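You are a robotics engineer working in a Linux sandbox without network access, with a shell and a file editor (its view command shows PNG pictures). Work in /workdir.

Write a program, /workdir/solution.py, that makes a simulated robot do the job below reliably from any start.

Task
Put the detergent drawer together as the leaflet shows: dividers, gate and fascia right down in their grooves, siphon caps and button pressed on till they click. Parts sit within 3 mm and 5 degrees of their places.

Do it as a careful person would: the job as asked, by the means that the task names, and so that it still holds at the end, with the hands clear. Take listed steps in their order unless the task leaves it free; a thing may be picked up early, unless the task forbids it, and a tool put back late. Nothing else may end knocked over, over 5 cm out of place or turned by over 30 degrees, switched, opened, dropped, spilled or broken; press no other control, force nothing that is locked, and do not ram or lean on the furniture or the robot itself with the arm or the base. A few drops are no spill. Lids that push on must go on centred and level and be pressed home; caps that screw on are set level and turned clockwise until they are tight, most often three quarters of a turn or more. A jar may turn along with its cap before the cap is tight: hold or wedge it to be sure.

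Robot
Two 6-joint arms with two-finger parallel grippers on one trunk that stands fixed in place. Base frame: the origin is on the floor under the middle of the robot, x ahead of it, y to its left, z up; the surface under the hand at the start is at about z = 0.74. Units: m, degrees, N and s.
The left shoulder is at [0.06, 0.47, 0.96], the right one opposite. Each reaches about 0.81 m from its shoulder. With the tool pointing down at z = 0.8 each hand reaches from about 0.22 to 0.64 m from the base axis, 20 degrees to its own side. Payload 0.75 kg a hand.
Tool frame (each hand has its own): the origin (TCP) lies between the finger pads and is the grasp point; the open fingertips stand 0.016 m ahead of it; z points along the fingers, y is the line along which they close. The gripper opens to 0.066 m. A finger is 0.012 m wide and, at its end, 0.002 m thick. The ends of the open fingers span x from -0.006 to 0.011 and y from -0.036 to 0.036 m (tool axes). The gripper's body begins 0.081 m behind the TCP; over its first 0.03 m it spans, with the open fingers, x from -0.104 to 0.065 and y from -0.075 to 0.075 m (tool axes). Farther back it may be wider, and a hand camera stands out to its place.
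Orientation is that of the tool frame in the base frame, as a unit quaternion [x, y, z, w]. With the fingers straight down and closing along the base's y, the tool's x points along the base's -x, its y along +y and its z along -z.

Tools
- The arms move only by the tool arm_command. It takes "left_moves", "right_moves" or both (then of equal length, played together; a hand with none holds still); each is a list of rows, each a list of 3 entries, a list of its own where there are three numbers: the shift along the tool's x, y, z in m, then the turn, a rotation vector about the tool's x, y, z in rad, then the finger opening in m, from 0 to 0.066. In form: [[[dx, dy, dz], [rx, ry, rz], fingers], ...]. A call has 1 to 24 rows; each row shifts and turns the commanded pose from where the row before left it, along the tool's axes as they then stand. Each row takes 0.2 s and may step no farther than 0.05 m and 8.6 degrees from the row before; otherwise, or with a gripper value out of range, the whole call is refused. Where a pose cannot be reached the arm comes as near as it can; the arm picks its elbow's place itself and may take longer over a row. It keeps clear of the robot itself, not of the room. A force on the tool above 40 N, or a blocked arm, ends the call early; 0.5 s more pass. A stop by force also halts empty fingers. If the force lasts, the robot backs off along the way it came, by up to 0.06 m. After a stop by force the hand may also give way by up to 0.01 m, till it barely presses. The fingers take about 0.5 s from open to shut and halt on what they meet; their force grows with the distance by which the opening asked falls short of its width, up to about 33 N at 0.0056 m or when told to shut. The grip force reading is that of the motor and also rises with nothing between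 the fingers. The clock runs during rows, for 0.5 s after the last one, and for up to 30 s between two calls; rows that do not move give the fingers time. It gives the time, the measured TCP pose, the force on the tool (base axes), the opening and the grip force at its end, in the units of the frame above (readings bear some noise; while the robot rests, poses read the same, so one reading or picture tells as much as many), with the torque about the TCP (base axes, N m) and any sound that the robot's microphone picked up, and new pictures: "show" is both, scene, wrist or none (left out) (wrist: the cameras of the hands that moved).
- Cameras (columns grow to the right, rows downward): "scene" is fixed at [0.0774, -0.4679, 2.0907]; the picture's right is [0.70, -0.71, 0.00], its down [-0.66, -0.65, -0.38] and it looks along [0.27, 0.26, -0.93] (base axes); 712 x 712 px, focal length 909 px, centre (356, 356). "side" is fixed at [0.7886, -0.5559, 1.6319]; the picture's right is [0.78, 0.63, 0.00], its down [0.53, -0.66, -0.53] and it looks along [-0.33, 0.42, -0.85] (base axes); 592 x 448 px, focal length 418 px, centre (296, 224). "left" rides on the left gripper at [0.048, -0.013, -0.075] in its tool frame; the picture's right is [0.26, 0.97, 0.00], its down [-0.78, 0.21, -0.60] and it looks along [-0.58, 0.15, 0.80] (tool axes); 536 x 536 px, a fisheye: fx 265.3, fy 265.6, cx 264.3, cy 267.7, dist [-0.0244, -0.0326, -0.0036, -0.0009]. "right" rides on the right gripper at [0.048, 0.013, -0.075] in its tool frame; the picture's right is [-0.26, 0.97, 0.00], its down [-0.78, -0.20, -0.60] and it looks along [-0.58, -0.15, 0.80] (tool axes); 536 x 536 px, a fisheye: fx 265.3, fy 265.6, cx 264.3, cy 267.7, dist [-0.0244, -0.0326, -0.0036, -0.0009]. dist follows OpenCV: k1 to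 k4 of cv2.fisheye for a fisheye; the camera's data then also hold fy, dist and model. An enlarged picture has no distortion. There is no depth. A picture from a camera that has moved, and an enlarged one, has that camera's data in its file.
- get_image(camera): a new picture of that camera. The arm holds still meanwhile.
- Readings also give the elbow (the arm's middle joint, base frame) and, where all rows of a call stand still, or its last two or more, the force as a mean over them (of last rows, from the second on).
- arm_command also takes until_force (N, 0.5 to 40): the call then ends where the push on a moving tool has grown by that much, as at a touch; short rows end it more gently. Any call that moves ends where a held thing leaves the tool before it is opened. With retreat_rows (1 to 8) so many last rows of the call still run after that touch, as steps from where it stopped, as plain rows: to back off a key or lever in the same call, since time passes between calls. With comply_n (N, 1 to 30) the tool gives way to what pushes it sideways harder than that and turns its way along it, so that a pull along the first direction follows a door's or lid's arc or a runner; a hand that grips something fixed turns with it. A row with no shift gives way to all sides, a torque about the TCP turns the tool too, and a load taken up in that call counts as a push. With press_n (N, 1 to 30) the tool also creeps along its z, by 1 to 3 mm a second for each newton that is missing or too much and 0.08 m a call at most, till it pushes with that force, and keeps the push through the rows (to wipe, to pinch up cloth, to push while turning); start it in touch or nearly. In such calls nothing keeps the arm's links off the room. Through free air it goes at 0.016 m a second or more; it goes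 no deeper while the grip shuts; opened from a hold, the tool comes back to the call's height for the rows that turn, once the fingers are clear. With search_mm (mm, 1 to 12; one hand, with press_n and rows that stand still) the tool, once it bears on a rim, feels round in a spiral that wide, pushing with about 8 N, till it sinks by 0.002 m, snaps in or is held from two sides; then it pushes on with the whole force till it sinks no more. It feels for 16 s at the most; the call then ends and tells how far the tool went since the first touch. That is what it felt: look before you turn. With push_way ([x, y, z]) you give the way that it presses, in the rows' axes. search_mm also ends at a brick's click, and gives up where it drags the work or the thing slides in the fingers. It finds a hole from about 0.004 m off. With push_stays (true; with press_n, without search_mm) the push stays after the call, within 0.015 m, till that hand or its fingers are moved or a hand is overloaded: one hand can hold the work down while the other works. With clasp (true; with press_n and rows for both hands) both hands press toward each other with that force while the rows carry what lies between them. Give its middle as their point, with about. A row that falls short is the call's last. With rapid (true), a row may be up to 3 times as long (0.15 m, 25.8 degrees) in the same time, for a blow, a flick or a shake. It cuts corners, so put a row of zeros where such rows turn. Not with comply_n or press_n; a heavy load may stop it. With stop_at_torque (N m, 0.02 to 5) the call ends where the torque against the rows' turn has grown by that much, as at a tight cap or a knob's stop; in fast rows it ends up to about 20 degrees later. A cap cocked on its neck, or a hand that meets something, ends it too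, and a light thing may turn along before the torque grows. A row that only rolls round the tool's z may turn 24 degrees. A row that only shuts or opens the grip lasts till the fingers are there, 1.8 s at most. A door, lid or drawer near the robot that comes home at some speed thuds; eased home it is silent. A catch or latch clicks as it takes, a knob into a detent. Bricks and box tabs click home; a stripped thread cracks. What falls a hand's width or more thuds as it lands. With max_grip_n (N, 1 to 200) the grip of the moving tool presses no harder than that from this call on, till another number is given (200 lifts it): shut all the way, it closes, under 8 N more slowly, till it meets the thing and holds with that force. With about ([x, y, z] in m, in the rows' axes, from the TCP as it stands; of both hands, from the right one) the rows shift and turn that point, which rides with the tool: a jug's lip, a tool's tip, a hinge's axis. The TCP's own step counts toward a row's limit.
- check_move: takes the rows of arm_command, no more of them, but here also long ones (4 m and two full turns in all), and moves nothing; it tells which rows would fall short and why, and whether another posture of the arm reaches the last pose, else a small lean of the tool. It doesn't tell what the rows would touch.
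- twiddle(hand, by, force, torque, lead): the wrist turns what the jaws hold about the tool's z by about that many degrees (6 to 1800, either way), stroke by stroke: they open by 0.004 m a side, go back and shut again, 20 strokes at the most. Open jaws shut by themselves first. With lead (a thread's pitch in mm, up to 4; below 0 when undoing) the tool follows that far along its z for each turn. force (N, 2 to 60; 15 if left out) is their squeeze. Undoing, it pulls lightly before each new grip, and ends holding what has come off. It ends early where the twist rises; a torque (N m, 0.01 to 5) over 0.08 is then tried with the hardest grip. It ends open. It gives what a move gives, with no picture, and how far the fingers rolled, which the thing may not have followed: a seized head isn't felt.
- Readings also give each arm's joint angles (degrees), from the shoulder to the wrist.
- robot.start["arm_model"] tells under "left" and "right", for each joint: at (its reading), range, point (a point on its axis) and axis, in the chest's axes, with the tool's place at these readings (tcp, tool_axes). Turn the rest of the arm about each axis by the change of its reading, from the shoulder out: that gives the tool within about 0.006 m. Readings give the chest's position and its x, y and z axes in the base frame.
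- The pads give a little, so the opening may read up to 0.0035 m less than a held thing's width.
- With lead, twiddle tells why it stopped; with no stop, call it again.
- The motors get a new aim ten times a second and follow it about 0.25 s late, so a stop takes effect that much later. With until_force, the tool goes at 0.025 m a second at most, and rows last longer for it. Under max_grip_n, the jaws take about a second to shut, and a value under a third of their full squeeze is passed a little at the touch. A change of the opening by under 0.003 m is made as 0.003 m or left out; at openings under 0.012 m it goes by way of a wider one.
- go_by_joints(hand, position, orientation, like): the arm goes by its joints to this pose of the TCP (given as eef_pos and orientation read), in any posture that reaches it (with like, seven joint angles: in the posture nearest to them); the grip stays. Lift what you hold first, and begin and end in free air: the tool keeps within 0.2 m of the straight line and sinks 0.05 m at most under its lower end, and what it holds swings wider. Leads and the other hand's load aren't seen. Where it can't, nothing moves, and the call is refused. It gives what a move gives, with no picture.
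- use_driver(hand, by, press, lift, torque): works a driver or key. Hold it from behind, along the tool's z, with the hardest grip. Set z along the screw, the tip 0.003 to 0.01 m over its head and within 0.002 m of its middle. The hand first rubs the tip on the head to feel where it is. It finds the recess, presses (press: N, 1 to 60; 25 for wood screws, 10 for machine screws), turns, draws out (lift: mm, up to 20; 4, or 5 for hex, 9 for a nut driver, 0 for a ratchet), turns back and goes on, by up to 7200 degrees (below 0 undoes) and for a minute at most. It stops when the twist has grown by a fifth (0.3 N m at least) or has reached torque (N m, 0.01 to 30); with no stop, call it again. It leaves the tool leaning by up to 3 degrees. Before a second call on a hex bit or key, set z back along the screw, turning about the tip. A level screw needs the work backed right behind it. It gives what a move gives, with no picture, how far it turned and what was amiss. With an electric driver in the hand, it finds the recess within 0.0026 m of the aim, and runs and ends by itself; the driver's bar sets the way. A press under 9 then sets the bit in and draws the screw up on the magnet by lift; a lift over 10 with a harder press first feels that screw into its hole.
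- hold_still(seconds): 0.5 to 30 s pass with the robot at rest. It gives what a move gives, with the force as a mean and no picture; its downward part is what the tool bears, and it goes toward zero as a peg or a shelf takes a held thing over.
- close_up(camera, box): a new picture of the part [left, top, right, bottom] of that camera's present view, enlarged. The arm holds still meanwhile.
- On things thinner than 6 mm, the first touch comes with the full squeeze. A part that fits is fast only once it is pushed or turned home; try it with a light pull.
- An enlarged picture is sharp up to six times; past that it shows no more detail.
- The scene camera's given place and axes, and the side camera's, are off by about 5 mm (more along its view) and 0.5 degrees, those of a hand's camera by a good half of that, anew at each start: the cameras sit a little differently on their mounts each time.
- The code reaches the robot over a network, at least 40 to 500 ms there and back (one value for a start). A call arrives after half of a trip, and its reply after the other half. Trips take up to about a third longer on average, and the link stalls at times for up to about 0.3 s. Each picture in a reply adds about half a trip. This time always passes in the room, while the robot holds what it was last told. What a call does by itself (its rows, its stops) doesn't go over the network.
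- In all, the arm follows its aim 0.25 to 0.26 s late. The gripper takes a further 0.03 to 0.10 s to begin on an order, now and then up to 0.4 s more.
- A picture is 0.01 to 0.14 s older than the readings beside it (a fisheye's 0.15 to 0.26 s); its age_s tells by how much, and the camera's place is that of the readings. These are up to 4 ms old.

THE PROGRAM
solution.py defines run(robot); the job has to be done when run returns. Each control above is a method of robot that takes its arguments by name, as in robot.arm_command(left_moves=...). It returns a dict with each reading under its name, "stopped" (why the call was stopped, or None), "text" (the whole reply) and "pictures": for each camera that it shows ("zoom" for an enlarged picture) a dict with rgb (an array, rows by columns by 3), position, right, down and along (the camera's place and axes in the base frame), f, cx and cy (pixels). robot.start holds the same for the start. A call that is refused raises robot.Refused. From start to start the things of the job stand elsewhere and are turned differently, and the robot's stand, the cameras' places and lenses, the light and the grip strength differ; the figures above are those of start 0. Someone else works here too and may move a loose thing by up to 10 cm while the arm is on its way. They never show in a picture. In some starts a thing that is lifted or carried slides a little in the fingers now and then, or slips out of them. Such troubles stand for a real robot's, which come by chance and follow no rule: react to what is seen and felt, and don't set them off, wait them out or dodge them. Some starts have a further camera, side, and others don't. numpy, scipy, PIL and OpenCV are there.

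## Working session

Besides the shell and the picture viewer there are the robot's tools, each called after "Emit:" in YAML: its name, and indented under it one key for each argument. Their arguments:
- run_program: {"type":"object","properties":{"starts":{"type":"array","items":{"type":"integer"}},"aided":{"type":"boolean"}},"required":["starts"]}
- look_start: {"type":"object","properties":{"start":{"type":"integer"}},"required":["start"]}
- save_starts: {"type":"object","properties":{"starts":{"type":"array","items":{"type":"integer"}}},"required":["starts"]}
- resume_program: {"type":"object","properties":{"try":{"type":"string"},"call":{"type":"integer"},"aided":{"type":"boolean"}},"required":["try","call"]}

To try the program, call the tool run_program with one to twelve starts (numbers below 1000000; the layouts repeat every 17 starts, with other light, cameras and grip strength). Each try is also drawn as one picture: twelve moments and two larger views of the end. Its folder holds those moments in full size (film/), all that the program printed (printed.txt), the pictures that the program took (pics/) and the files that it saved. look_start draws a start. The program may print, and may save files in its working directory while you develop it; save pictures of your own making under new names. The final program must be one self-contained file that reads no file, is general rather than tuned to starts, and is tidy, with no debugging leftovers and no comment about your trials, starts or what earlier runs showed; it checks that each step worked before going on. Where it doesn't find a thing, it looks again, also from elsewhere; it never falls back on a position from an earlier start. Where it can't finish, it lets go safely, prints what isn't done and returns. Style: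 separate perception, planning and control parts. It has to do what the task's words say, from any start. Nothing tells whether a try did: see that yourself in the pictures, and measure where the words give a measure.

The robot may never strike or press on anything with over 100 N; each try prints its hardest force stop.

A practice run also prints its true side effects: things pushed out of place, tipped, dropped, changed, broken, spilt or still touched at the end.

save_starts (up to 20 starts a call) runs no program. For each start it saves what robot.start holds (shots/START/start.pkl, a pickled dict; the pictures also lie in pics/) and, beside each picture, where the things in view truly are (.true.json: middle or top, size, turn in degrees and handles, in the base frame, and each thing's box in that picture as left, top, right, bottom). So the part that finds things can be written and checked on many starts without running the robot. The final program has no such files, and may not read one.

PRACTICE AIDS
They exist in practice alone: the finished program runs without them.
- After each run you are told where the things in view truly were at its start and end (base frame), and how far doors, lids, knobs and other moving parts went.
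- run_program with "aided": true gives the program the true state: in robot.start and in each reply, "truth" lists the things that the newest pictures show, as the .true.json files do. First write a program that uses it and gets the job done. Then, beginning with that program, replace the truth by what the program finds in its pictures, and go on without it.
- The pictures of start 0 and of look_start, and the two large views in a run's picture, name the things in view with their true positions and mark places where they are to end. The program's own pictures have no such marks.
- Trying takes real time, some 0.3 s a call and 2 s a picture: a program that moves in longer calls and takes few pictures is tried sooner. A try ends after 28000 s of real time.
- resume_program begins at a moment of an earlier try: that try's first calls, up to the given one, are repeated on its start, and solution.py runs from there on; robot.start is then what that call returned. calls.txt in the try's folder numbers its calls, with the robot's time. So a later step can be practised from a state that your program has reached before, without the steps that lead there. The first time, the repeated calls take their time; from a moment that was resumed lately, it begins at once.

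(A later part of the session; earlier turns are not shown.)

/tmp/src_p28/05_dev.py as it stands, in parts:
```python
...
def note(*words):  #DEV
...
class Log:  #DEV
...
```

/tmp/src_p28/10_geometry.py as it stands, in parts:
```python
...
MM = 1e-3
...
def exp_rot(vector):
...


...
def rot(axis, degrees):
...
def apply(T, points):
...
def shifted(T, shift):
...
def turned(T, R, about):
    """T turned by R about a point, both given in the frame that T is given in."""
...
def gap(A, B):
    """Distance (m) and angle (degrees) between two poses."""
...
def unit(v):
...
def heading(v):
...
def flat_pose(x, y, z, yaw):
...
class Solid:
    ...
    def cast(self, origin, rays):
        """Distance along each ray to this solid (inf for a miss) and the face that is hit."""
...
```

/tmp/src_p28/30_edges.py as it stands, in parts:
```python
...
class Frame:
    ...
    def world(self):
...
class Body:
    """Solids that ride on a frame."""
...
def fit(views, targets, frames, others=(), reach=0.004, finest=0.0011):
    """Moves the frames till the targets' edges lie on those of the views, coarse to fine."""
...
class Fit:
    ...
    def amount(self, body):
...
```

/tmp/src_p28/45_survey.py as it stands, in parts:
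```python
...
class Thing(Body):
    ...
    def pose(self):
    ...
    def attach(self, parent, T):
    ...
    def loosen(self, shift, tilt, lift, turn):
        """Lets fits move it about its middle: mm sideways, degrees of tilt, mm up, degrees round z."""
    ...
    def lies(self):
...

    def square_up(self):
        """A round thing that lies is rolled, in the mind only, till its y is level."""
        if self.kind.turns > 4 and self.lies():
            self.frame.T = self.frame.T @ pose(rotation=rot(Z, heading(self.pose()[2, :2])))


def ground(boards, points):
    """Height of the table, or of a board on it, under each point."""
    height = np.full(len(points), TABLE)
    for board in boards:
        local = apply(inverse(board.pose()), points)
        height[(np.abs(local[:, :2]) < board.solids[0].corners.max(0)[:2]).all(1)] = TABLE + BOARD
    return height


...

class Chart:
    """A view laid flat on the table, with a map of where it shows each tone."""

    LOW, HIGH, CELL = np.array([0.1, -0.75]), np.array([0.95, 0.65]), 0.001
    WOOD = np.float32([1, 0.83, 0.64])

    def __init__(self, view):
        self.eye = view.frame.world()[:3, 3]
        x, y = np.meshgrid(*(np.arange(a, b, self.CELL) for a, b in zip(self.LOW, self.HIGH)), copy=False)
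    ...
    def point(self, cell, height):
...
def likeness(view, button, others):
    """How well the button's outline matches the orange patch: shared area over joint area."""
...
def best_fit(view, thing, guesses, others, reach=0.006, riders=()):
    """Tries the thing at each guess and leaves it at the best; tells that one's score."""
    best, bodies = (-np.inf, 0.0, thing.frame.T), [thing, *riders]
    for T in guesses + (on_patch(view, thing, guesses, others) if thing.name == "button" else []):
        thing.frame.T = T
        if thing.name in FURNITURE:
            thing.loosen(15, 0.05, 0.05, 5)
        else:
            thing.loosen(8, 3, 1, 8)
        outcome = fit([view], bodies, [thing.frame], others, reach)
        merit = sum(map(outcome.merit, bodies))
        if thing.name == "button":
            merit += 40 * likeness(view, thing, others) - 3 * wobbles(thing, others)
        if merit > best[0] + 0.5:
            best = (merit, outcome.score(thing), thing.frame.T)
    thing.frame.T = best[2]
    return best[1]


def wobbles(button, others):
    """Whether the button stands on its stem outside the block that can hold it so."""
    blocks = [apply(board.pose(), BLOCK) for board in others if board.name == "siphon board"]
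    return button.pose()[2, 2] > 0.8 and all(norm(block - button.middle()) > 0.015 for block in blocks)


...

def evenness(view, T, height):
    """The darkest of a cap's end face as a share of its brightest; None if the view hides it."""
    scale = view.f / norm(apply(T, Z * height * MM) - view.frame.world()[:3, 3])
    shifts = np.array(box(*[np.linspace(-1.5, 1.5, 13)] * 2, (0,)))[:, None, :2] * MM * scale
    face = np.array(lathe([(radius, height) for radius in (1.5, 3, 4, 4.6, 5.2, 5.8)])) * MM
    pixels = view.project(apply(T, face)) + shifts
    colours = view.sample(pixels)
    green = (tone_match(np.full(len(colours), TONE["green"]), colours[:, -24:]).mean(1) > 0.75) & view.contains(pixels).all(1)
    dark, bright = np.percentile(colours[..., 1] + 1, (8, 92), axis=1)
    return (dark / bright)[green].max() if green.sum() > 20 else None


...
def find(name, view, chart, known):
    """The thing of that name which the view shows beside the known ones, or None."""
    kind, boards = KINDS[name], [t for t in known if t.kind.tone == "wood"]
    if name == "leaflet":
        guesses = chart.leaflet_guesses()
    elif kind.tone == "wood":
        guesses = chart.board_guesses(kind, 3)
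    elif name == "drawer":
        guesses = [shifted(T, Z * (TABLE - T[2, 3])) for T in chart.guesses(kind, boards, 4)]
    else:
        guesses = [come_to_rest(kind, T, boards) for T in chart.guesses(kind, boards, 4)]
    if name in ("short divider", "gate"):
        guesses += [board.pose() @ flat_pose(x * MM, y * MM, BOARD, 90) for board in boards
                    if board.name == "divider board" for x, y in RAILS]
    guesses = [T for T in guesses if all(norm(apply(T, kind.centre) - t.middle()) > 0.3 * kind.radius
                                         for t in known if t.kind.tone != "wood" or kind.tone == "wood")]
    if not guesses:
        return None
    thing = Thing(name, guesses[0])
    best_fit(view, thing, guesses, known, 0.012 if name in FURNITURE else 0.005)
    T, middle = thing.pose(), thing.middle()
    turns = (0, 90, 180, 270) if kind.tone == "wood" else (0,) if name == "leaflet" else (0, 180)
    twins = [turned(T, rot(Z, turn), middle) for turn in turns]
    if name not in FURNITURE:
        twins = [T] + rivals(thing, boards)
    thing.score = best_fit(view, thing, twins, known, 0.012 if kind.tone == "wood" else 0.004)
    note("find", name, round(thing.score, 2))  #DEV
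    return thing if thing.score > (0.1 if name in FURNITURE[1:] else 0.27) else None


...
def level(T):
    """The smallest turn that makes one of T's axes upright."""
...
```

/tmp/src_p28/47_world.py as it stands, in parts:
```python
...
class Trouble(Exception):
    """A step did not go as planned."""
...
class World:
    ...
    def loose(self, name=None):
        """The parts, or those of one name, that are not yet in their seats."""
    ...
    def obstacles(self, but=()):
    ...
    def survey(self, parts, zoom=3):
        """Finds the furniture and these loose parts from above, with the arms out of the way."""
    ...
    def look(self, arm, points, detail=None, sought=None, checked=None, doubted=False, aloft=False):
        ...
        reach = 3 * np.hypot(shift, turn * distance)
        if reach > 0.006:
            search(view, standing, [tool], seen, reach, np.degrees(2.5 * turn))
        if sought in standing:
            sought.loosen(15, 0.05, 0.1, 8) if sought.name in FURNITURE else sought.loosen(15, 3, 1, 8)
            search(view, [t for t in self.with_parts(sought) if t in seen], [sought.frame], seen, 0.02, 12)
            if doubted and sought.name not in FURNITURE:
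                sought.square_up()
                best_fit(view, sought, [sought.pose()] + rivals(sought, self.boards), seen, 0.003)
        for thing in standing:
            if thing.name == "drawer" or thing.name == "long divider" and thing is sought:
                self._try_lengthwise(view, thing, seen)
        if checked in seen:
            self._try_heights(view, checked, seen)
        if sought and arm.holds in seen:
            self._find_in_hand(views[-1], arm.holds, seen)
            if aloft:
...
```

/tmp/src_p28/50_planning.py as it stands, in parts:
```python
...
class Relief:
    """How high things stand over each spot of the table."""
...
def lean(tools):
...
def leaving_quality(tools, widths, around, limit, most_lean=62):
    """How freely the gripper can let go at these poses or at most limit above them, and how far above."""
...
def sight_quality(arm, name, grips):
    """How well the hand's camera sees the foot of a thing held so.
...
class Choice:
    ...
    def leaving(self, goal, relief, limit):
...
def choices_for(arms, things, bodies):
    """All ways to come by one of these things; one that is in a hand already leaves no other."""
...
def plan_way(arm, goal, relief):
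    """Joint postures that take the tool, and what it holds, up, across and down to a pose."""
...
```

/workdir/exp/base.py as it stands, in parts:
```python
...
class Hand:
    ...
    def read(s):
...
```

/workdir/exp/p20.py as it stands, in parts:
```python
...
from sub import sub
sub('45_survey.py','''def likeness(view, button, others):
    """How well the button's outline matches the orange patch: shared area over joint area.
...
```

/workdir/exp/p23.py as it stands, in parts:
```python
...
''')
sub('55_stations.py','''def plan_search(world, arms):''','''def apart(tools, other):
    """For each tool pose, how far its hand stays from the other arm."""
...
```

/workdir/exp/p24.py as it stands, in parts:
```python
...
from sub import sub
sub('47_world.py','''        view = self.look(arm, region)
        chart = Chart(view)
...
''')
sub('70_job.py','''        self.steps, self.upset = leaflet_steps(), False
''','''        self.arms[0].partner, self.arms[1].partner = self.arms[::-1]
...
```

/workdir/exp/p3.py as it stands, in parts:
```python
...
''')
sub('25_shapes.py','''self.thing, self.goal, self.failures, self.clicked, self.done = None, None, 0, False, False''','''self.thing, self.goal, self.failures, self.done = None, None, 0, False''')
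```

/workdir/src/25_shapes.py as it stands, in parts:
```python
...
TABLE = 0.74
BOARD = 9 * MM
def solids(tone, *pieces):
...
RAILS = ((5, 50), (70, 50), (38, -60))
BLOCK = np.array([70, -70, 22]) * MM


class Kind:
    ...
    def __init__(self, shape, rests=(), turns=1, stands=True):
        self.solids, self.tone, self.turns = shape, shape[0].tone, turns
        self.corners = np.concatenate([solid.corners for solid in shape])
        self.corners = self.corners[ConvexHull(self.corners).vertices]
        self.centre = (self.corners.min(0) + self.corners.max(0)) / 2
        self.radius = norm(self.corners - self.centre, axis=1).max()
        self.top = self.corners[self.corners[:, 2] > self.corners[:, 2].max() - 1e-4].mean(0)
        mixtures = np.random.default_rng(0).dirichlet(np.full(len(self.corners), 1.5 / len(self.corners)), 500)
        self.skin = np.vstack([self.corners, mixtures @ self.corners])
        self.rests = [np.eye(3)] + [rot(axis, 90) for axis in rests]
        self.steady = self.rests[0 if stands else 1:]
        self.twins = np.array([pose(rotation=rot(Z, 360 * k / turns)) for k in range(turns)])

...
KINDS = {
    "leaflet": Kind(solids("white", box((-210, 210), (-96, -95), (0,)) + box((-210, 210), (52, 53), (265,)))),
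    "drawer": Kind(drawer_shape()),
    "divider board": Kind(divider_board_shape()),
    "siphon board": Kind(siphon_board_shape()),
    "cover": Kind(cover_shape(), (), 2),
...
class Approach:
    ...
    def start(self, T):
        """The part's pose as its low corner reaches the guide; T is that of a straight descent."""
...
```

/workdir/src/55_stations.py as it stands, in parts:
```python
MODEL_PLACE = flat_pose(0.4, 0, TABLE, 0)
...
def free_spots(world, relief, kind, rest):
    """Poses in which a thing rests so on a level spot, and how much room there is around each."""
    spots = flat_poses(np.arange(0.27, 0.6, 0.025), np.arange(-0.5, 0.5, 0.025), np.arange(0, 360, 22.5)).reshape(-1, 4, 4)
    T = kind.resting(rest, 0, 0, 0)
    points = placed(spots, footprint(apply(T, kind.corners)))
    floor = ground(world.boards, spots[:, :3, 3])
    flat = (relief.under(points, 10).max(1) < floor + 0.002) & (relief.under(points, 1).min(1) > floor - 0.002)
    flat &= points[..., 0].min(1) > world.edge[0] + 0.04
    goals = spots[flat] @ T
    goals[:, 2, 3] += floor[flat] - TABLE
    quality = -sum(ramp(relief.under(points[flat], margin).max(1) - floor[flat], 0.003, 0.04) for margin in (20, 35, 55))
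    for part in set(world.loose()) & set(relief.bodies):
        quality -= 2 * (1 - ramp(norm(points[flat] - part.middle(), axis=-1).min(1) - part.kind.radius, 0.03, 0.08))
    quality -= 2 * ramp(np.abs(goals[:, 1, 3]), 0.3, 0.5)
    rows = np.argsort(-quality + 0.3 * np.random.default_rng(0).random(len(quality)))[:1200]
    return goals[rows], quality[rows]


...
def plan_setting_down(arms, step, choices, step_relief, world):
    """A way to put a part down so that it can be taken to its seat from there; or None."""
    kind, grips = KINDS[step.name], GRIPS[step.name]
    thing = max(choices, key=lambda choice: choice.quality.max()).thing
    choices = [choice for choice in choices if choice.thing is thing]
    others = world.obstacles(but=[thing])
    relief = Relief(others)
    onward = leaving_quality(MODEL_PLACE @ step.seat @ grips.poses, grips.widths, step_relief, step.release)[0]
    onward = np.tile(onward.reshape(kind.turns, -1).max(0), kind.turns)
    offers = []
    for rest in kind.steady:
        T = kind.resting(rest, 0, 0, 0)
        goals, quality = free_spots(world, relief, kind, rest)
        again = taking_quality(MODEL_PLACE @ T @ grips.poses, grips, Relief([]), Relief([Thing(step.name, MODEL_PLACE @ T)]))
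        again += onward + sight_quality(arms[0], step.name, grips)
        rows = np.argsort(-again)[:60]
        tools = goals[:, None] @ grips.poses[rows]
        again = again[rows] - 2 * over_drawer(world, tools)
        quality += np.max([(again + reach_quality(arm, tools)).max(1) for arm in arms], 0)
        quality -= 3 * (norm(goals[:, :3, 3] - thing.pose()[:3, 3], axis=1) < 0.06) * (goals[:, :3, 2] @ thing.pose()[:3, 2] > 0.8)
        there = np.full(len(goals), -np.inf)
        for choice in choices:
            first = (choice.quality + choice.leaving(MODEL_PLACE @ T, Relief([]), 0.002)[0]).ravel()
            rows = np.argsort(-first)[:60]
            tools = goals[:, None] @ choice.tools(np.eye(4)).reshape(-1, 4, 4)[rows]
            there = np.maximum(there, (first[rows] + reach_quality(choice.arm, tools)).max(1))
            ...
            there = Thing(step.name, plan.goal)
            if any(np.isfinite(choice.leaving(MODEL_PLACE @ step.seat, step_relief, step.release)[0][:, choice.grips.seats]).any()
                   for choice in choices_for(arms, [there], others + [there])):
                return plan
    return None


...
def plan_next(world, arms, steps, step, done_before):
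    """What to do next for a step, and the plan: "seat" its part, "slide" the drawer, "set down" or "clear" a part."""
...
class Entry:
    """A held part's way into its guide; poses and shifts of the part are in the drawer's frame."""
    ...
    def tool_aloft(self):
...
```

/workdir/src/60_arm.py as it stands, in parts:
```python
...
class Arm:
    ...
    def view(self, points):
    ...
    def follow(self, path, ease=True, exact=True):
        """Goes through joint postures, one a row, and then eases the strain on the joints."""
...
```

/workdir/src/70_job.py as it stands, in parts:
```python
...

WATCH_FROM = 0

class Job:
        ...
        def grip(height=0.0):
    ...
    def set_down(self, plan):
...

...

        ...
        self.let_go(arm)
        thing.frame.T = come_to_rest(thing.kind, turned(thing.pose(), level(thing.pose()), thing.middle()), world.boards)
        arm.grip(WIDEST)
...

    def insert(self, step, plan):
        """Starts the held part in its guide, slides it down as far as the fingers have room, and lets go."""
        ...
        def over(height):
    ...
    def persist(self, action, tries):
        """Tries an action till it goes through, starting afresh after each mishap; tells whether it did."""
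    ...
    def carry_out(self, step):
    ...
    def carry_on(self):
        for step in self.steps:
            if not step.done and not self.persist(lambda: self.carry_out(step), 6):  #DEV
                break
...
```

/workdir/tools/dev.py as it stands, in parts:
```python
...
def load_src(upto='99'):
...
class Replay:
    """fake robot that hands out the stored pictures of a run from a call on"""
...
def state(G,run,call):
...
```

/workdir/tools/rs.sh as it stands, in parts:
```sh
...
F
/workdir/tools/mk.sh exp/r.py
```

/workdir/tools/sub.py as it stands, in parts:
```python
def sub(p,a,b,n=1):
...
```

```bash
cd /workdir && cat > /tmp/p29.py <<'EOF'
import sys; sys.path.insert(0,'/workdir/tools')
from sub import sub
sub('25_shapes.py','''        mixtures = np.random.default_rng(0).dirichlet(np.full(len(self.corners), 1.5 / len(self.corners)), 500)
        self.skin = np.vstack([self.corners, mixtures @ self.corners])
''','''        random, sizes = np.random.default_rng(0), np.array([solid.radius ** 2 for solid in shape])
        pieces = [shape[k].corners for k in random.choice(len(shape), 500, p=sizes / sizes.sum())]
        self.skin = np.vstack([self.corners] + [random.dirichlet([1.5 / len(piece)] * len(piece)) @ piece for piece in pieces])
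''')
s=open('/workdir/src/45_survey.py').read()
a=s.index('def ground(boards'); b=s.index('class Chart:')
s=s[:a]+'''def slabs(things):
    """The boards among these things, without the holders on them."""
    return [Body(thing.solids[:1], thing.frame) for thing in things if thing.kind.tone == "wood"]


def ground(supports, points):
    """Height of the table, or of these bodies on it, under each point."""
    eye = np.r_[points[:, :2].mean(0), 100.0]
    rays = unit(points - eye)
    return np.maximum(eye[2] + cast(supports, eye, rays)[0] * rays[:, 2], TABLE)


def come_to_rest(kind, T, supports, bias=0.0):
    """T set down on the table and the supports; it tips if its middle, moved by a bias, is over an edge of theirs."""
    points, middle = apply(T, kind.skin), apply(T, kind.centre) + bias
    floor = ground(supports, points)
    if np.ptp(floor) > MM:
        sunk = np.c_[points[:, :2] - middle[:2], floor - points[:, 2]]
        planes = ConvexHull(sunk, qhull_options="QJ").equations
        planes = planes[planes[:, 2] > 0.6]
        if len(planes):
            normal = planes[np.argmin(-planes[:, 3] / planes[:, 2]), :3]
            T = turned(T, exp_rot(np.cross(Z, normal)), middle)
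            points = apply(T, kind.skin)
    return shifted(T, Z * (ground(supports, points) - points[:, 2]).max())


'''+s[b:]
open('/workdir/src/45_survey.py','w').write(s)
sub('45_survey.py','''    def square_up(self):''','''    def sprawls(self):
        """Whether it is a wide part that lies, and so may lie on other things."""
        return self.lies() and self.kind.radius > 0.03

    def square_up(self):''')
sub('45_survey.py','''        else:
            thing.loosen(8, 3, 1, 8)
        outcome = fit([view], bodies, [thing.frame], others, reach)
        merit = sum(map(outcome.merit, bodies))
        if thing.name == "button":
            merit += 40 * likeness(view, thing, others) - 3 * wobbles(thing, others)
''','''        else:
            thing.loosen(*((8, 6, 2, 8) if thing.sprawls() else (8, 3, 1, 8)))
        outcome = fit([view], bodies, [thing.frame], others, max(reach, 0.006 * thing.sprawls()))
        merit = sum(map(outcome.merit, bodies))
        if thing.name == "button":
            merit += 40 * likeness(view, thing, others) - 3 * wobbles(thing, others)
        elif wobbles(thing, others):
            merit -= 0.25 * outcome.amount(thing)
''')
s=open('/workdir/src/45_survey.py').read()
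a=s.index('def wobbles('); b=s.index('def evenness(')
s=s[:a]+'''def holders(name, things):
    """The poses in which the boards can keep such a part standing."""
    board, places = HOLDERS.get(name, (None, ()))
    return [thing.pose() @ flat_pose(*np.array(place) * MM, 90) for thing in things if thing.name == board for place in places]


def wobbles(thing, others):
    """Whether a part that cannot stand by itself does so outside the holders."""
    apart = [norm((T - thing.pose())[:2, 3]) for T in holders(thing.name, others)]
    return thing.name in HOLDERS and not thing.lies() and min(apart, default=1) > 0.015


def rivals(thing, others, eye):
    """Poses of a loose part that look much like its present one: level or tipped, end for end, rolled over."""
    kind, T, middle = thing.kind, thing.pose(), thing.middle()
    pivot = middle if thing.lies() else apply(T, kind.top)
    poses = [T] if thing.certainty > 0.01 else [T, turned(T, rot(Z, 180), pivot)]
    supports = [slabs(others)]
    if thing.name == "button":
        poses += [turned(T, rot(Z, yaw) @ rest @ T[:3, :3].T, middle) for rest in kind.rests for yaw in range(0, 360, 24)]
    if thing.sprawls():
        poses += [turned(P, rot(P[:3, 2], 180), middle) for P in poses]
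        supports.insert(0, [other for other in others if other is not thing and not other.held and other.name != "leaflet"])
    found = []
    for under, P, bias in itertools.product(supports, poses, 0.3 * kind.radius * np.array([0 * X, X, -X, Y, -Y])):
        P = come_to_rest(kind, turned(P, level(P), middle), under, bias)
        rise = apply(P, kind.centre)[2] - middle[2]
        P = shifted(P, (middle - eye) * (1, 1, 0) * rise / (middle - eye)[2])
        found += [P] * all((np.array(gap(P @ twin, other)) > (0.007, 8)).any() for other in found for twin in kind.twins)
    return found


'''+s[b:]
open('/workdir/src/45_survey.py','w').write(s)
sub('45_survey.py','''    kind, boards = KINDS[name], [t for t in known if t.kind.tone == "wood"]
''','''    kind, boards = KINDS[name], slabs(known)
''')
sub('45_survey.py','''        guesses += [board.pose() @ flat_pose(x * MM, y * MM, BOARD, 90) for board in boards
                    if board.name == "divider board" for x, y in RAILS]
''','''        guesses += holders(name, known)
''')
sub('45_survey.py','[T] + rivals(thing, boards)','[T] + rivals(thing, known, chart.eye)')
sub('25_shapes.py','''BLOCK = np.array([70, -70, 22]) * MM
''','''HOLDERS = {"button": ("siphon board", [(70, -70, 10)]),
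           **dict.fromkeys(("short divider", "gate"), ("divider board", [(x, y, 9) for x, y in RAILS]))}
''')
sub('47_world.py','''rivals(sought, self.boards), seen, 0.003)''','''rivals(sought, self.things, view.frame.world()[:3, 3]), seen, 0.003)''')
sub('55_stations.py','ground(world.boards, spots','ground(slabs(world.things), spots')
sub('70_job.py','thing.middle()), world.boards)','thing.middle()), slabs(world.things))')
# two-stage set-down
sub('55_stations.py','''    onward = leaving_quality(MODEL_PLACE @ step.seat @ grips.poses, grips.widths, step_relief, step.release)[0]
    onward = np.tile(onward.reshape(kind.turns, -1).max(0), kind.turns)
''','''    onward = leaving_quality(MODEL_PLACE @ step.seat @ grips.poses, grips.widths, step_relief, step.release)[0]
    onward = np.tile(onward.reshape(kind.turns, -1).max(0), kind.turns) + sight_quality(arms[0], step.name, grips)
    in_stages = thing.sprawls() and len(kind.steady) == len(kind.rests)
    if in_stages:
        onward = np.maximum(onward, leaving_quality(MODEL_PLACE @ grips.poses, grips.widths, Relief([]), 0.002)[0] - 6)
''')
sub('55_stations.py','''        again += onward + sight_quality(arms[0], step.name, grips)
''','''        again += onward
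''')
sub('55_stations.py','''            if any(np.isfinite(choice.leaving(MODEL_PLACE @ step.seat, step_relief, step.release)[0][:, choice.grips.seats]).any()
                   for choice in choices_for(arms, [there], others + [there])):
''','''            if any(np.isfinite(choice.leaving(MODEL_PLACE @ step.seat, step_relief, step.release)[0][:, choice.grips.seats]).any()
                   or in_stages and there.lies() for choice in choices_for(arms, [there], others + [there])):
''')
sub('55_stations.py','''    """A way to put a part down so that it can be taken to its seat from there; or None."""''','''    """A way to put a part down so that it can be taken to its seat from there, or at least be stood up; or None."""''')
EOF
python3 /tmp/p29.py && cat exp/dry.py | head -40; ls exp
```

```text
"""dry run of the planner with perfect execution: dry.py RUN[:call[:seed]] ..."""
import sys,time;sys.path.insert(0,'tools')
from dev import *
G=load_src();globals().update(G)
def shuffle(J,rng):
    w=J.world;c=w.loose()+[w.drawer]
    for t in rng.choice(c,min(3,len(c)),replace=False):
        rel=Relief(w.obstacles(but=w.with_parts(t)))
        for _ in range(200):
            T=shifted(turned(t.pose(),rot(Z,rng.uniform(-25,25)),t.middle()),np.r_[rng.uniform(-.07,.07,2),0])
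            P=apply(T,footprint(t.kind.corners)) if t.name=='drawer' else apply(T,t.kind.skin);g=ground(w.boards,P)
            if t.name=='drawer': g[:]=TABLE
            if (rel.under(P,4)<g+.002).all() and g.min()==g.max() and P[:,0].min()>w.edge[0]+.02 and P[:,0].max()<.68 and P[:,1].min()>-.58:
                t.frame.T=T if t.name=='drawer' else come_to_rest(t.kind,T,w.boards);break
for a in sys.argv[1:]:
    run,call,seed=(a.split(':')+['19',''][len(a.split(':'))-1:])
    call=int(call) if call!='19' else min(int(f[-7:-4]) for f in glob.glob('runs/%s/state*.pkl'%run))
    J,ex=state(G,run,call);w=J.world;out=[];t0=time.time()
    for t in w.things:
        if not hasattr(t,'grip'): t.grip=None
    for arm in J.arms: arm.snags=[]
    if seed: shuffle(J,np.random.default_rng(int(seed)))
    for step in J.steps:
        if step.done: continue
        done=[];s=step.name[:2]+':'
        try:
            while len(done)<10:
                what,plan=plan_next(w,J.arms,J.steps,step,done);done.append(what);t=plan.thing
                if what=='slide': t.frame.T=plan.goal;s+='S'
                elif what!='seat': t.attach(None,plan.goal);t.square_up();t.grip=plan.arm.holds=None;s+='D' if t.name==step.name else 'C(%s)'%t.name[:2]
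                else: t.attach(w.drawer.frame,inverse(w.drawer.pose())@plan.goal);t.seated=step.done=True;t.grip=plan.arm.holds=None;s+='%.0f'%-plan.quality;break
            else: raise Trouble('LOOP')
        except Trouble as e: out.append(s+' FAIL '+str(e));break
        out.append(s)
    print(a,' '.join(out),round(time.time()-t0),flush=True)
armerr.py
base.py
bd.py
bd2.py
bias.py
blk.py
bloom.py
body.pkl
body.py
body2.py
bt.py
btn.py
btn2.py
capend.py
cast.py
charts.py
charts2.py
chk.py
chk2.py
cmd0.py
cmd1.py
cmd2.py
cmd3.py
cmpfit.py
col.py
colb.py
cross.py
dbg.py
dbg1.py
dbg2.py
drawer.pkl
drawer2.pkl
dry.py
dry2.py
dry_a.txt
dry_b.txt
e1.py
e10.py
e11.py
e12.py
e13.py
e14.py
e15.py
e16.py
e17.py
e18.py
e19.py
e2.py
e20.py
e21.py
e3.py
e30.py
e31.py
e4.py
e5.py
e6.py
e7.py
e8.py
e9.py
ends.py
entries.py
flip.py
fric.py
glare.py
grip.py
hc.py
ih2.py
inhand.py
kp.py
kp2.py
leaf.py
lp.py
m_cover.py
m_drawer.py
m_drawer2.py
m_drawer3.py
m_finger.py
m_parts.py
m_parts2.py
mc.py
mem.py
o1.txt
o2.txt
p1.py
p10.py
p11.py
p14.py
p2.py
p20.py
p21.py
p22.py
p23.py
p24.py
p3.py
p4.py
p5.py
p6.py
p7.py
p8.py
p9.py
pl1.py
plan0.py
plan1.py
plan2.py
q1.py
q2.py
q3.py
q4.py
q5.py
r.py
rect.py
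rev.py
rev2.py
same.py
short.py
side.py
side2.py
slide2.py
slides.py
stair.py
stair2.py
stair3.py
stair4.py
stair5.py
surv.py
sv.py
sv2.py
sw.py
sweep.py
sweep2.py
t1.py
t2.py
t3.py
touch.py
tr.py
wall.py
x1.py
x2.py
zl.py
zoom.py
```

```bash
cd /workdir && cat > exp/drop1.py <<'EOF'
"""re-survey offline after a trouble checkpoint, then plan: drop1.py RUN:call ..."""
import sys,time;sys.path.insert(0,'tools')
from dev import *
G=load_src();globals().update(G)
def desc(t):
    T=t.pose();return '%s mid %s up %s yaw %.0f score %.2f'%(t.name,t.middle().round(3),T[2,:3].round(2),heading(T[:3,1]),t.score)
for a in sys.argv[1:]:
    run,call=a.split(':');call=int(call)
    J,ex=state(G,run,call);w=J.world
    for arm in J.arms:
        if arm.holds: arm.holds.grip=None;arm.holds=None
        arm.snags=[]
    R=Replay('runs/'+run,call);w.camera.robot=R
    t0=time.time();w.survey([s.name for s in J.steps]);print(a,'survey',round(time.time()-t0))
    step=[s for s in J.steps if not s.done][0]
    for t in w.loose(step.name): print('  ',desc(t))
    done=[]
    try:
        while len(done)<10:
            what,plan=plan_next(w,J.arms,J.steps,step,done);done.append(what);t=plan.thing
            print('  ',what,t.name,plan.arm.side,round(plan.quality,1),'lean',lean(t.pose()@plan.grip).round(),lean(plan.goal@plan.grip).round(),plan.goal[:3,3],plan.goal[2,:3].round(1))
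            if what=='slide': t.frame.T=plan.goal
            elif what!='seat': t.attach(None,plan.goal)
            else: break
    except Trouble as e: print('  FAIL',e)
EOF
export OMP_NUM_THREADS=1 OPENBLAS_NUM_THREADS=1; python3 exp/drop1.py 045_start103:490 > /tmp/o1 2>&1 & python3 exp/drop1.py 045_start118:500 045_start117:475 > /tmp/o2 2>&1; wait; cat /tmp/o1 /tmp/o2
```

```text
045_start103:490 survey 9
   fascia mid [0.51 0.33 0.76] up [ 0.95  0.01 -0.31] yaw 1 score 0.67
   set down fascia left -4.9 lean 56.0 53.0 [0.54 0.25 0.75] [0. 0. 1.]
   seat fascia left -2.1 lean 8.0 7.0 [0.41 0.08 0.74] [-0.  0.  1.]
045_start118:500 survey 9
   fascia mid [0.47 0.14 0.77] up [1. 0. 0.] yaw -97 score 0.74
   set down fascia left -2.5 lean 0.0 0.0 [0.42 0.29 0.75] [1. 0. 0.]
   set down fascia left -4.1 lean 45.0 45.0 [0.42 0.3  0.74] [0. 0. 1.]
   slide drawer right -1.8 lean 0.0 0.0 [ 0.41 -0.14  0.74] [0. 0. 1.]
   seat fascia left -2.1 lean 30.0 30.0 [ 0.3  -0.13  0.74] [0. 0. 1.]
045_start117:475 survey 8
   fascia mid [0.49 0.32 0.75] up [-0.98 -0.   -0.2 ] yaw 159 score 0.86
   set down fascia left -5.1 lean 56.0 45.0 [0.47 0.32 0.74] [0. 0. 1.]
   slide drawer right -1.7 lean 0.0 0.0 [ 0.48 -0.11  0.74] [0. 0. 1.]
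   seat fascia left -2.1 lean 30.0 30.0 [ 0.37 -0.08  0.74] [0. 0. 1.]
```

```bash
cd /workdir && sed -i 's/^WATCH_FROM = 0/WATCH_FROM = 1/' src/70_job.py && sed -i 's/self.carry_out(step), 6)/self.carry_out(step), 9)/' src/70_job.py && cat > exp/e40.py <<'EOF'
class Dropper(Job):
    def insert(self, step, plan):
        if self.drops.get(step.name, 0) > 0:
            self.drops[step.name] -= 1
            arm = plan.arm
            entry = Entry(step, plan, self.world.drawer)
            step.goal = entry.goal
            way = plan_way(arm, entry.tool_aloft(), Relief(self.world.obstacles()))
            n = int(max(0, self.rng.uniform(-0.3, 1)) * len(way))
            if n: arm.follow(way[:n], ease=False, exact=False)
            note("DROP", step.name, n, len(way), plan.thing.middle())
            arm.grip(arm.held_width + 0.012)
            raise Trouble("DROP %s %d/%d" % (step.name, n, len(way)))
        Job.insert(self, step, plan)
    def carry_on(self):
        for step in self.steps:
            if step.name in self.skip: continue
            if not step.done and not self.persist(lambda: self.carry_out(step), 9):
                print("GAVE UP", step.name)
                self.persist(self.put_away, 2)
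                if step.name == "long divider": self.skip += ("short divider", "gate")
        self.persist(self.put_away, 3)
        self.persist(self.start_afresh, 2)
def run(robot):
    robot=Log(robot);J=Dropper(robot);J.rng=np.random.default_rng(int(robot.start['pictures']['scene']['rgb'].sum())%1000)
    J.drops={"long divider":2,"fascia":3};J.skip=("cap","cover","button")
    J.run()
EOF
tools/mk.sh exp/e40.py; rm -rf runs/04[0-4]_* runs/037*
```

```text
(no output)
```

Emit:
run_program:
  starts: [0,2,3,5,8,9,10,13]

```text
start 0: the program ran to its end; ended at 2935 s after 1165 calls; force stops 0; side effects: none; picture: runs/046_start0/film.png
truly, at the start (base frame, m): detergent drawer middle [0.49, -0.169, 0.764], turned 8.0 degrees; long divider middle [0.589, -0.429, 0.771], turned -89.0 degrees; short divider middle [0.52, 0.149, 0.771], turned -93.0 degrees; short divider middle [0.517, 0.084, 0.771], turned -93.0 degrees; liquid gate middle [0.408, 0.121, 0.776], turned -93.0 degrees; softener cover middle [0.509, -0.43, 0.759], turned -89.0 degrees; drawer fascia middle [0.473, 0.219, 0.784], turned -93.0 degrees; siphon cap middle [0.454, -0.34, 0.757], turned 35.0 degrees; siphon cap middle [0.428, -0.386, 0.757], turned -33.0 degrees; release button middle [0.367, -0.494, 0.748], turned -157.0 degrees; divider board middle [0.47, 0.156, 0.75], turned -93.0 degrees; siphon board middle [0.504, -0.43, 0.751], turned -89.0 degrees; drawer leaflet middle [0.742, -0.03, 0.873], turned -88.0 degrees
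truly, at the end (base frame, m): detergent drawer middle [0.568, -0.058, 0.764], turned 3.0 degrees; long divider middle [0.559, -0.076, 0.789], turned -32.0 degrees; short divider middle [0.52, 0.149, 0.771], turned -93.0 degrees; short divider middle [0.517, 0.084, 0.771], turned -93.0 degrees; liquid gate middle [0.408, 0.121, 0.776], turned -93.0 degrees; softener cover middle [0.509, -0.43, 0.759], turned -89.0 degrees; drawer fascia middle [0.451, -0.064, 0.778], turned 3.0 degrees; siphon cap middle [0.453, -0.339, 0.757], turned 129.0 degrees; siphon cap middle [0.427, -0.387, 0.757], turned -125.0 degrees; release button middle [0.367, -0.494, 0.748], turned -157.0 degrees
DROP long divider 3/11
DROP long divider 23/27
the long divider is nowhere to be seen
the long divider is nowhere to be seen
the long divider is not where it was
the long divider is not where it was
the long divider is not where it was
the long divider is not where it was
the long divider is not where it was
GAVE UP long divider
DROP fascia 0/26
DROP fascia 27/29
DROP fascia 0/2
the fascia does not enter its guide
the fascia is not the right way round in the fingers

start 2: the program ran to its end; ended at 1418 s after 609 calls; force stops 0; side effects: none; picture: runs/046_start2/film.png
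truly, at the start (base frame, m): detergent drawer middle [0.501, -0.12, 0.764], turned -17.0 degrees; long divider middle [0.59, -0.431, 0.771], turned -93.0 degrees; short divider middle [0.519, 0.165, 0.771], turned -95.0 degrees; short divider middle [0.513, 0.1, 0.771], turned -95.0 degrees; liquid gate middle [0.406, 0.142, 0.776], turned -95.0 degrees; softener cover middle [0.528, -0.368, 0.759], turned -92.0 degrees; drawer fascia middle [0.511, 0.263, 0.784], turned -96.0 degrees; siphon cap middle [0.389, -0.355, 0.757], turned -49.0 degrees; siphon cap middle [0.303, -0.442, 0.748], turned 12.0 degrees; release button middle [0.401, -0.491, 0.757], turned -175.0 degrees; divider board middle [0.47, 0.175, 0.75], turned -95.0 degrees
truly, at the end (base frame, m): detergent drawer middle [0.475, -0.1, 0.764], turned -36.0 degrees; long divider middle [0.475, -0.099, 0.766], turned -36.0 degrees; short divider middle [0.463, -0.055, 0.766], turned -36.0 degrees; short divider middle [0.523, -0.099, 0.766], turned -36.0 degrees; liquid gate middle [0.451, -0.116, 0.771], turned 144.0 degrees; softener cover middle [0.528, -0.368, 0.759], turned -92.0 degrees; drawer fascia middle [0.38, -0.03, 0.775], turned -36.0 degrees; siphon cap middle [0.389, -0.355, 0.757], turned -51.0 degrees; siphon cap middle [0.303, -0.442, 0.748], turned 12.0 degrees; release button middle [0.401, -0.491, 0.757], turned -175.0 degrees
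DROP long divider 4/8
DROP long divider 6/26
DROP fascia 6/16
DROP fascia 13/14
DROP fascia 0/15

start 3: the program ran to its end; ended at 1587 s after 623 calls; force stops 0; side effects: none; picture: runs/046_start3/film.png
truly, at the start (base frame, m): detergent drawer middle [0.459, -0.142, 0.764], turned 178.0 degrees; long divider middle [0.556, -0.439, 0.771], turned -91.0 degrees; short divider middle [0.535, 0.117, 0.771], turned -90.0 degrees; short divider middle [0.535, 0.052, 0.771], turned -90.0 degrees; liquid gate middle [0.425, 0.084, 0.776], turned -90.0 degrees; softener cover middle [0.476, -0.437, 0.759], turned -91.0 degrees; drawer fascia middle [0.556, 0.274, 0.775], turned 97.0 degrees; siphon cap middle [0.356, -0.342, 0.757], turned -94.0 degrees; siphon cap middle [0.366, -0.424, 0.757], turned -126.0 degrees; release button middle [0.445, -0.557, 0.757], turned -63.0 degrees; divider board middle [0.485, 0.122, 0.75], turned -90.0 degrees; siphon board middle [0.471, -0.437, 0.751], turned -91.0 degrees; drawer leaflet middle [0.734, -0.198, 0.873], turned -90.0 degrees
truly, at the end (base frame, m): detergent drawer middle [0.482, -0.083, 0.764], turned 10.0 degrees; long divider middle [0.482, -0.083, 0.766], turned 10.0 degrees; short divider middle [0.441, -0.062, 0.766], turned -170.0 degrees; short divider middle [0.514, -0.049, 0.766], turned -170.0 degrees; liquid gate middle [0.477, -0.113, 0.771], turned -170.0 degrees; softener cover middle [0.476, -0.437, 0.759], turned -91.0 degrees; drawer fascia middle [0.366, -0.104, 0.775], turned 10.0 degrees; siphon cap middle [0.358, -0.343, 0.757], turned -13.0 degrees; siphon cap middle [0.367, -0.425, 0.757], turned -43.0 degrees; release button middle [0.445, -0.557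, 0.757], turned -64.0 degrees
DROP long divider 15/37
DROP long divider 9/24
the long divider is not where it was
the long divider is not where it was
DROP fascia 0/42
DROP fascia 0/45
DROP fascia 0/43

start 5: the program ran to its end; ended at 1656 s after 714 calls; force stops 0; side effects: none; picture: runs/046_start5/film.png
truly, at the start (base frame, m): detergent drawer middle [0.503, -0.089, 0.764], turned -156.0 degrees; long divider middle [0.603, -0.345, 0.771], turned -77.0 degrees; short divider middle [0.591, 0.164, 0.771], turned -84.0 degrees; short divider middle [0.598, 0.099, 0.771], turned -84.0 degrees; liquid gate middle [0.485, 0.119, 0.776], turned -84.0 degrees; softener cover middle [0.555, -0.44, 0.759], turned 91.0 degrees; drawer fascia middle [0.467, 0.327, 0.749], turned -99.0 degrees; siphon cap middle [0.401, -0.344, 0.757], turned 22.0 degrees; siphon cap middle [0.431, -0.419, 0.757], turned 25.0 degrees; release button middle [0.478, -0.517, 0.748], turned 4.0 degrees; siphon board middle [0.52, -0.363, 0.751], turned -77.0 degrees; divider board middle [0.541, 0.163, 0.75], turned -84.0 degrees
truly, at the end (base frame, m): detergent drawer middle [0.518, -0.062, 0.764], turned -5.0 degrees; long divider middle [0.518, -0.062, 0.766], turned -5.0 degrees; short divider middle [0.484, -0.031, 0.766], turned -6.0 degrees; short divider middle [0.558, -0.038, 0.766], turned -6.0 degrees; liquid gate middle [0.505, -0.089, 0.771], turned -5.0 degrees; softener cover middle [0.556, -0.44, 0.759], turned 91.0 degrees; drawer fascia middle [0.4, -0.051, 0.775], turned -5.0 degrees; siphon cap middle [0.402, -0.345, 0.757], turned -48.0 degrees; siphon cap middle [0.432, -0.421, 0.757], turned -54.0 degrees; release button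 middle [0.478, -0.517, 0.748], turned 4.0 degrees
DROP long divider 0/22
DROP long divider 0/38
the right arm was stopped: stopped in row 6 (right hand): the held thing left the tool; the commanded pose is now the measured one
DROP fascia 13/18
the left arm was stopped: stopped in row 6 (left hand): the held thing left the tool; the commanded pose is now the measured one
DROP fascia 6/19
DROP fascia 0/29

start 8: the program ran to its end; ended at 1540 s after 584 calls; force stops 0; side effects: none; picture: runs/046_start8/film.png
truly, at the start (base frame, m): detergent drawer middle [0.449, -0.004, 0.764], turned -99.0 degrees; long divider middle [0.477, -0.29, 0.771], turned -88.0 degrees; short divider middle [0.42, 0.249, 0.771], turned -89.0 degrees; short divider middle [0.421, 0.184, 0.771], turned -89.0 degrees; liquid gate middle [0.31, 0.215, 0.776], turned -89.0 degrees; softener cover middle [0.393, -0.221, 0.759], turned 90.0 degrees; drawer fascia middle [0.369, 0.316, 0.784], turned -89.0 degrees; siphon cap middle [0.295, -0.18, 0.757], turned -47.0 degrees; siphon cap middle [0.296, -0.282, 0.757], turned 143.0 degrees; release button middle [0.404, -0.403, 0.757], turned -68.0 degrees; divider board middle [0.37, 0.254, 0.75], turned -89.0 degrees; drawer leaflet middle [0.679, 0.007, 0.873], turned -92.0 degrees; yellow t-shirt middle [0.625, 0.514, 0.775], its own corners (two of the hem, then the upper outer ends) [[0.63, 0.594, 0.742], [0.648, 0.518, 0.741], [0.527, 0.497, 0.741], [0.698, 0.574, 0.743]], the middle of its top edge [0.572, 0.422, 0.742], 17% lying open; siphon board middle [0.392, -0.293, 0.751], turned -88.0 degrees
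truly, at the end (base frame, m): detergent drawer middle [0.344, 0.002, 0.764], turned 83.0 degrees; long divider middle [0.344, 0.002, 0.766], turned 83.0 degrees; short divider middle [0.32, 0.043, 0.766], turned -97.0 degrees; short divider middle [0.311, -0.03, 0.766], turned -97.0 degrees; liquid gate middle [0.37, -0.011, 0.771], turned 83.0 degrees; softener cover middle [0.393, -0.221, 0.759], turned 90.0 degrees; drawer fascia middle [0.551, 0.206, 0.775], turned 168.0 degrees; siphon cap middle [0.296, -0.179, 0.757], turned 28.0 degrees; siphon cap middle [0.297, -0.281, 0.757], turned 60.0 degrees; release button middle [0.404, -0.403, 0.757], turned -69.0 degrees
DROP long divider 4/12
the drawer is not where it was
DROP long divider 0/12
DROP fascia 4/7
DROP fascia 7/22
the fascia is not where it was
the fascia is not where it was
the fascia is not where it was
the fascia is not where it was
the fingers missed the fascia
the fingers missed the fascia
there is no way to get the fascia to its place
GAVE UP fascia

start 9: the program ran to its end; ended at 1364 s after 566 calls; force stops 0; side effects: none; picture: runs/046_start9/film.png
truly, at the start (base frame, m): detergent drawer middle [0.43, -0.045, 0.764], turned 8.0 degrees; long divider middle [0.508, -0.288, 0.771], turned -78.0 degrees; short divider middle [0.498, 0.25, 0.771], turned -94.0 degrees; short divider middle [0.494, 0.185, 0.771], turned -94.0 degrees; liquid gate middle [0.386, 0.224, 0.776], turned -94.0 degrees; softener cover middle [0.43, -0.305, 0.759], turned -78.0 degrees; drawer fascia middle [0.419, 0.356, 0.784], turned 152.0 degrees; siphon cap middle [0.33, -0.282, 0.757], turned 70.0 degrees; siphon cap middle [0.299, -0.351, 0.753], turned -148.0 degrees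; release button middle [0.334, -0.401, 0.757], turned 134.0 degrees; siphon board middle [0.425, -0.306, 0.751], turned -78.0 degrees; divider board middle [0.449, 0.258, 0.75], turned -94.0 degrees; drawer leaflet middle [0.705, 0.06, 0.873], turned -90.0 degrees
truly, at the end (base frame, m): detergent drawer middle [0.421, -0.068, 0.764], turned -1.0 degrees; long divider middle [0.421, -0.068, 0.766], turned -1.0 degrees; short divider middle [0.459, -0.041, 0.766], turned 179.0 degrees; short divider middle [0.386, -0.039, 0.766], turned 179.0 degrees; liquid gate middle [0.411, -0.096, 0.771], turned -1.0 degrees; softener cover middle [0.43, -0.305, 0.759], turned -78.0 degrees; drawer fascia middle [0.303, -0.066, 0.775], turned -1.0 degrees; siphon cap middle [0.33, -0.282, 0.757], turned 70.0 degrees; siphon cap middle [0.299, -0.351, 0.753], turned -151.0 degrees; release button middle [0.334, -0.401, 0.757], turned 135.0 degrees
DROP long divider 3/11
DROP long divider 8/12
there is no way to get the short divider to its place
there is no way to get the fascia to its place
DROP fascia 11/38
DROP fascia 18/29
DROP fascia 0/15

start 10: the program ran to its end; ended at 3666 s after 1651 calls; force stops 0; side effects: none; picture: runs/046_start10/film.png
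truly, at the start (base frame, m): detergent drawer middle [0.51, 0.023, 0.764], turned -89.0 degrees; long divider middle [0.557, -0.276, 0.771], turned -102.0 degrees; short divider middle [0.539, 0.27, 0.771], turned -90.0 degrees; short divider middle [0.539, 0.205, 0.771], turned -90.0 degrees; liquid gate middle [0.429, 0.238, 0.776], turned -90.0 degrees; softener cover middle [0.478, -0.259, 0.759], turned -102.0 degrees; drawer fascia middle [0.49, 0.338, 0.784], turned -90.0 degrees; siphon cap middle [0.399, -0.202, 0.757], turned 140.0 degrees; siphon cap middle [0.404, -0.243, 0.769], turned -102.0 degrees; release button middle [0.357, -0.31, 0.757], turned -87.0 degrees; divider board middle [0.489, 0.275, 0.75], turned -90.0 degrees; siphon board middle [0.473, -0.258, 0.751], turned -102.0 degrees; drawer leaflet middle [0.744, 0.02, 0.873], turned -94.0 degrees
truly, at the end (base frame, m): detergent drawer middle [0.423, 0.02, 0.764], turned -90.0 degrees; long divider middle [0.47, 0.007, 0.786], turned -82.0 degrees; short divider middle [0.539, 0.27, 0.771], turned -90.0 degrees; short divider middle [0.539, 0.205, 0.771], turned -90.0 degrees; liquid gate middle [0.429, 0.238, 0.776], turned -90.0 degrees; softener cover middle [0.478, -0.259, 0.759], turned -102.0 degrees; drawer fascia middle [0.423, 0.138, 0.775], turned -90.0 degrees; siphon cap middle [0.399, -0.202, 0.757], turned -140.0 degrees; siphon cap middle [0.404, -0.243, 0.769], turned -102.0 degrees; release button middle [0.357, -0.31, 0.757], turned -88.0 degrees
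DROP long divider 4/11
the long divider does not get to its place
the long divider does not get to its place
the long divider does not get to its place
the long divider does not get to its place
the long divider does not get to its place
DROP long divider 10/11
the long divider is not where it was
there is no way to get the long divider to its place
GAVE UP long divider
DROP fascia 0/11
DROP fascia 10/11
DROP fascia 1/12

start 13: the program ran to its end; ended at 1277 s after 586 calls; force stops 0; side effects: none; picture: runs/046_start13/film.png
truly, at the start (base frame, m): detergent drawer middle [0.432, -0.08, 0.764], turned 166.0 degrees; long divider middle [0.524, -0.315, 0.771], turned -91.0 degrees; short divider middle [0.444, 0.247, 0.771], turned -93.0 degrees; short divider middle [0.44, 0.182, 0.771], turned -93.0 degrees; liquid gate middle [0.332, 0.22, 0.776], turned -93.0 degrees; softener cover middle [0.444, -0.314, 0.759], turned -91.0 degrees; drawer fascia middle [0.398, 0.317, 0.784], turned -93.0 degrees; siphon cap middle [0.31, -0.241, 0.754], turned -161.0 degrees; siphon cap middle [0.37, -0.288, 0.757], turned -69.0 degrees; release button middle [0.367, -0.459, 0.748], turned 130.0 degrees; divider board middle [0.394, 0.255, 0.75], turned -93.0 degrees; siphon board middle [0.439, -0.313, 0.751], turned -91.0 degrees; drawer leaflet middle [0.732, 0.031, 0.873], turned -80.0 degrees
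truly, at the end (base frame, m): detergent drawer middle [0.435, -0.066, 0.764], turned -37.0 degrees; long divider middle [0.435, -0.066, 0.766], turned -37.0 degrees; short divider middle [0.483, -0.066, 0.766], turned 143.0 degrees; short divider middle [0.424, -0.021, 0.766], turned 142.0 degrees; liquid gate middle [0.41, -0.082, 0.771], turned -37.0 degrees; softener cover middle [0.444, -0.314, 0.759], turned -91.0 degrees; drawer fascia middle [0.342, 0.006, 0.775], turned -37.0 degrees; siphon cap middle [0.31, -0.241, 0.753], turned -160.0 degrees; siphon cap middle [0.371, -0.288, 0.757], turned -69.0 degrees; release button middle [0.367, -0.459, 0.748], turned 130.0 degrees
DROP long divider 12/32
DROP long divider 0/35
DROP fascia 6/7
the fingers missed the fascia
DROP fascia 4/8
DROP fascia 3/7
```

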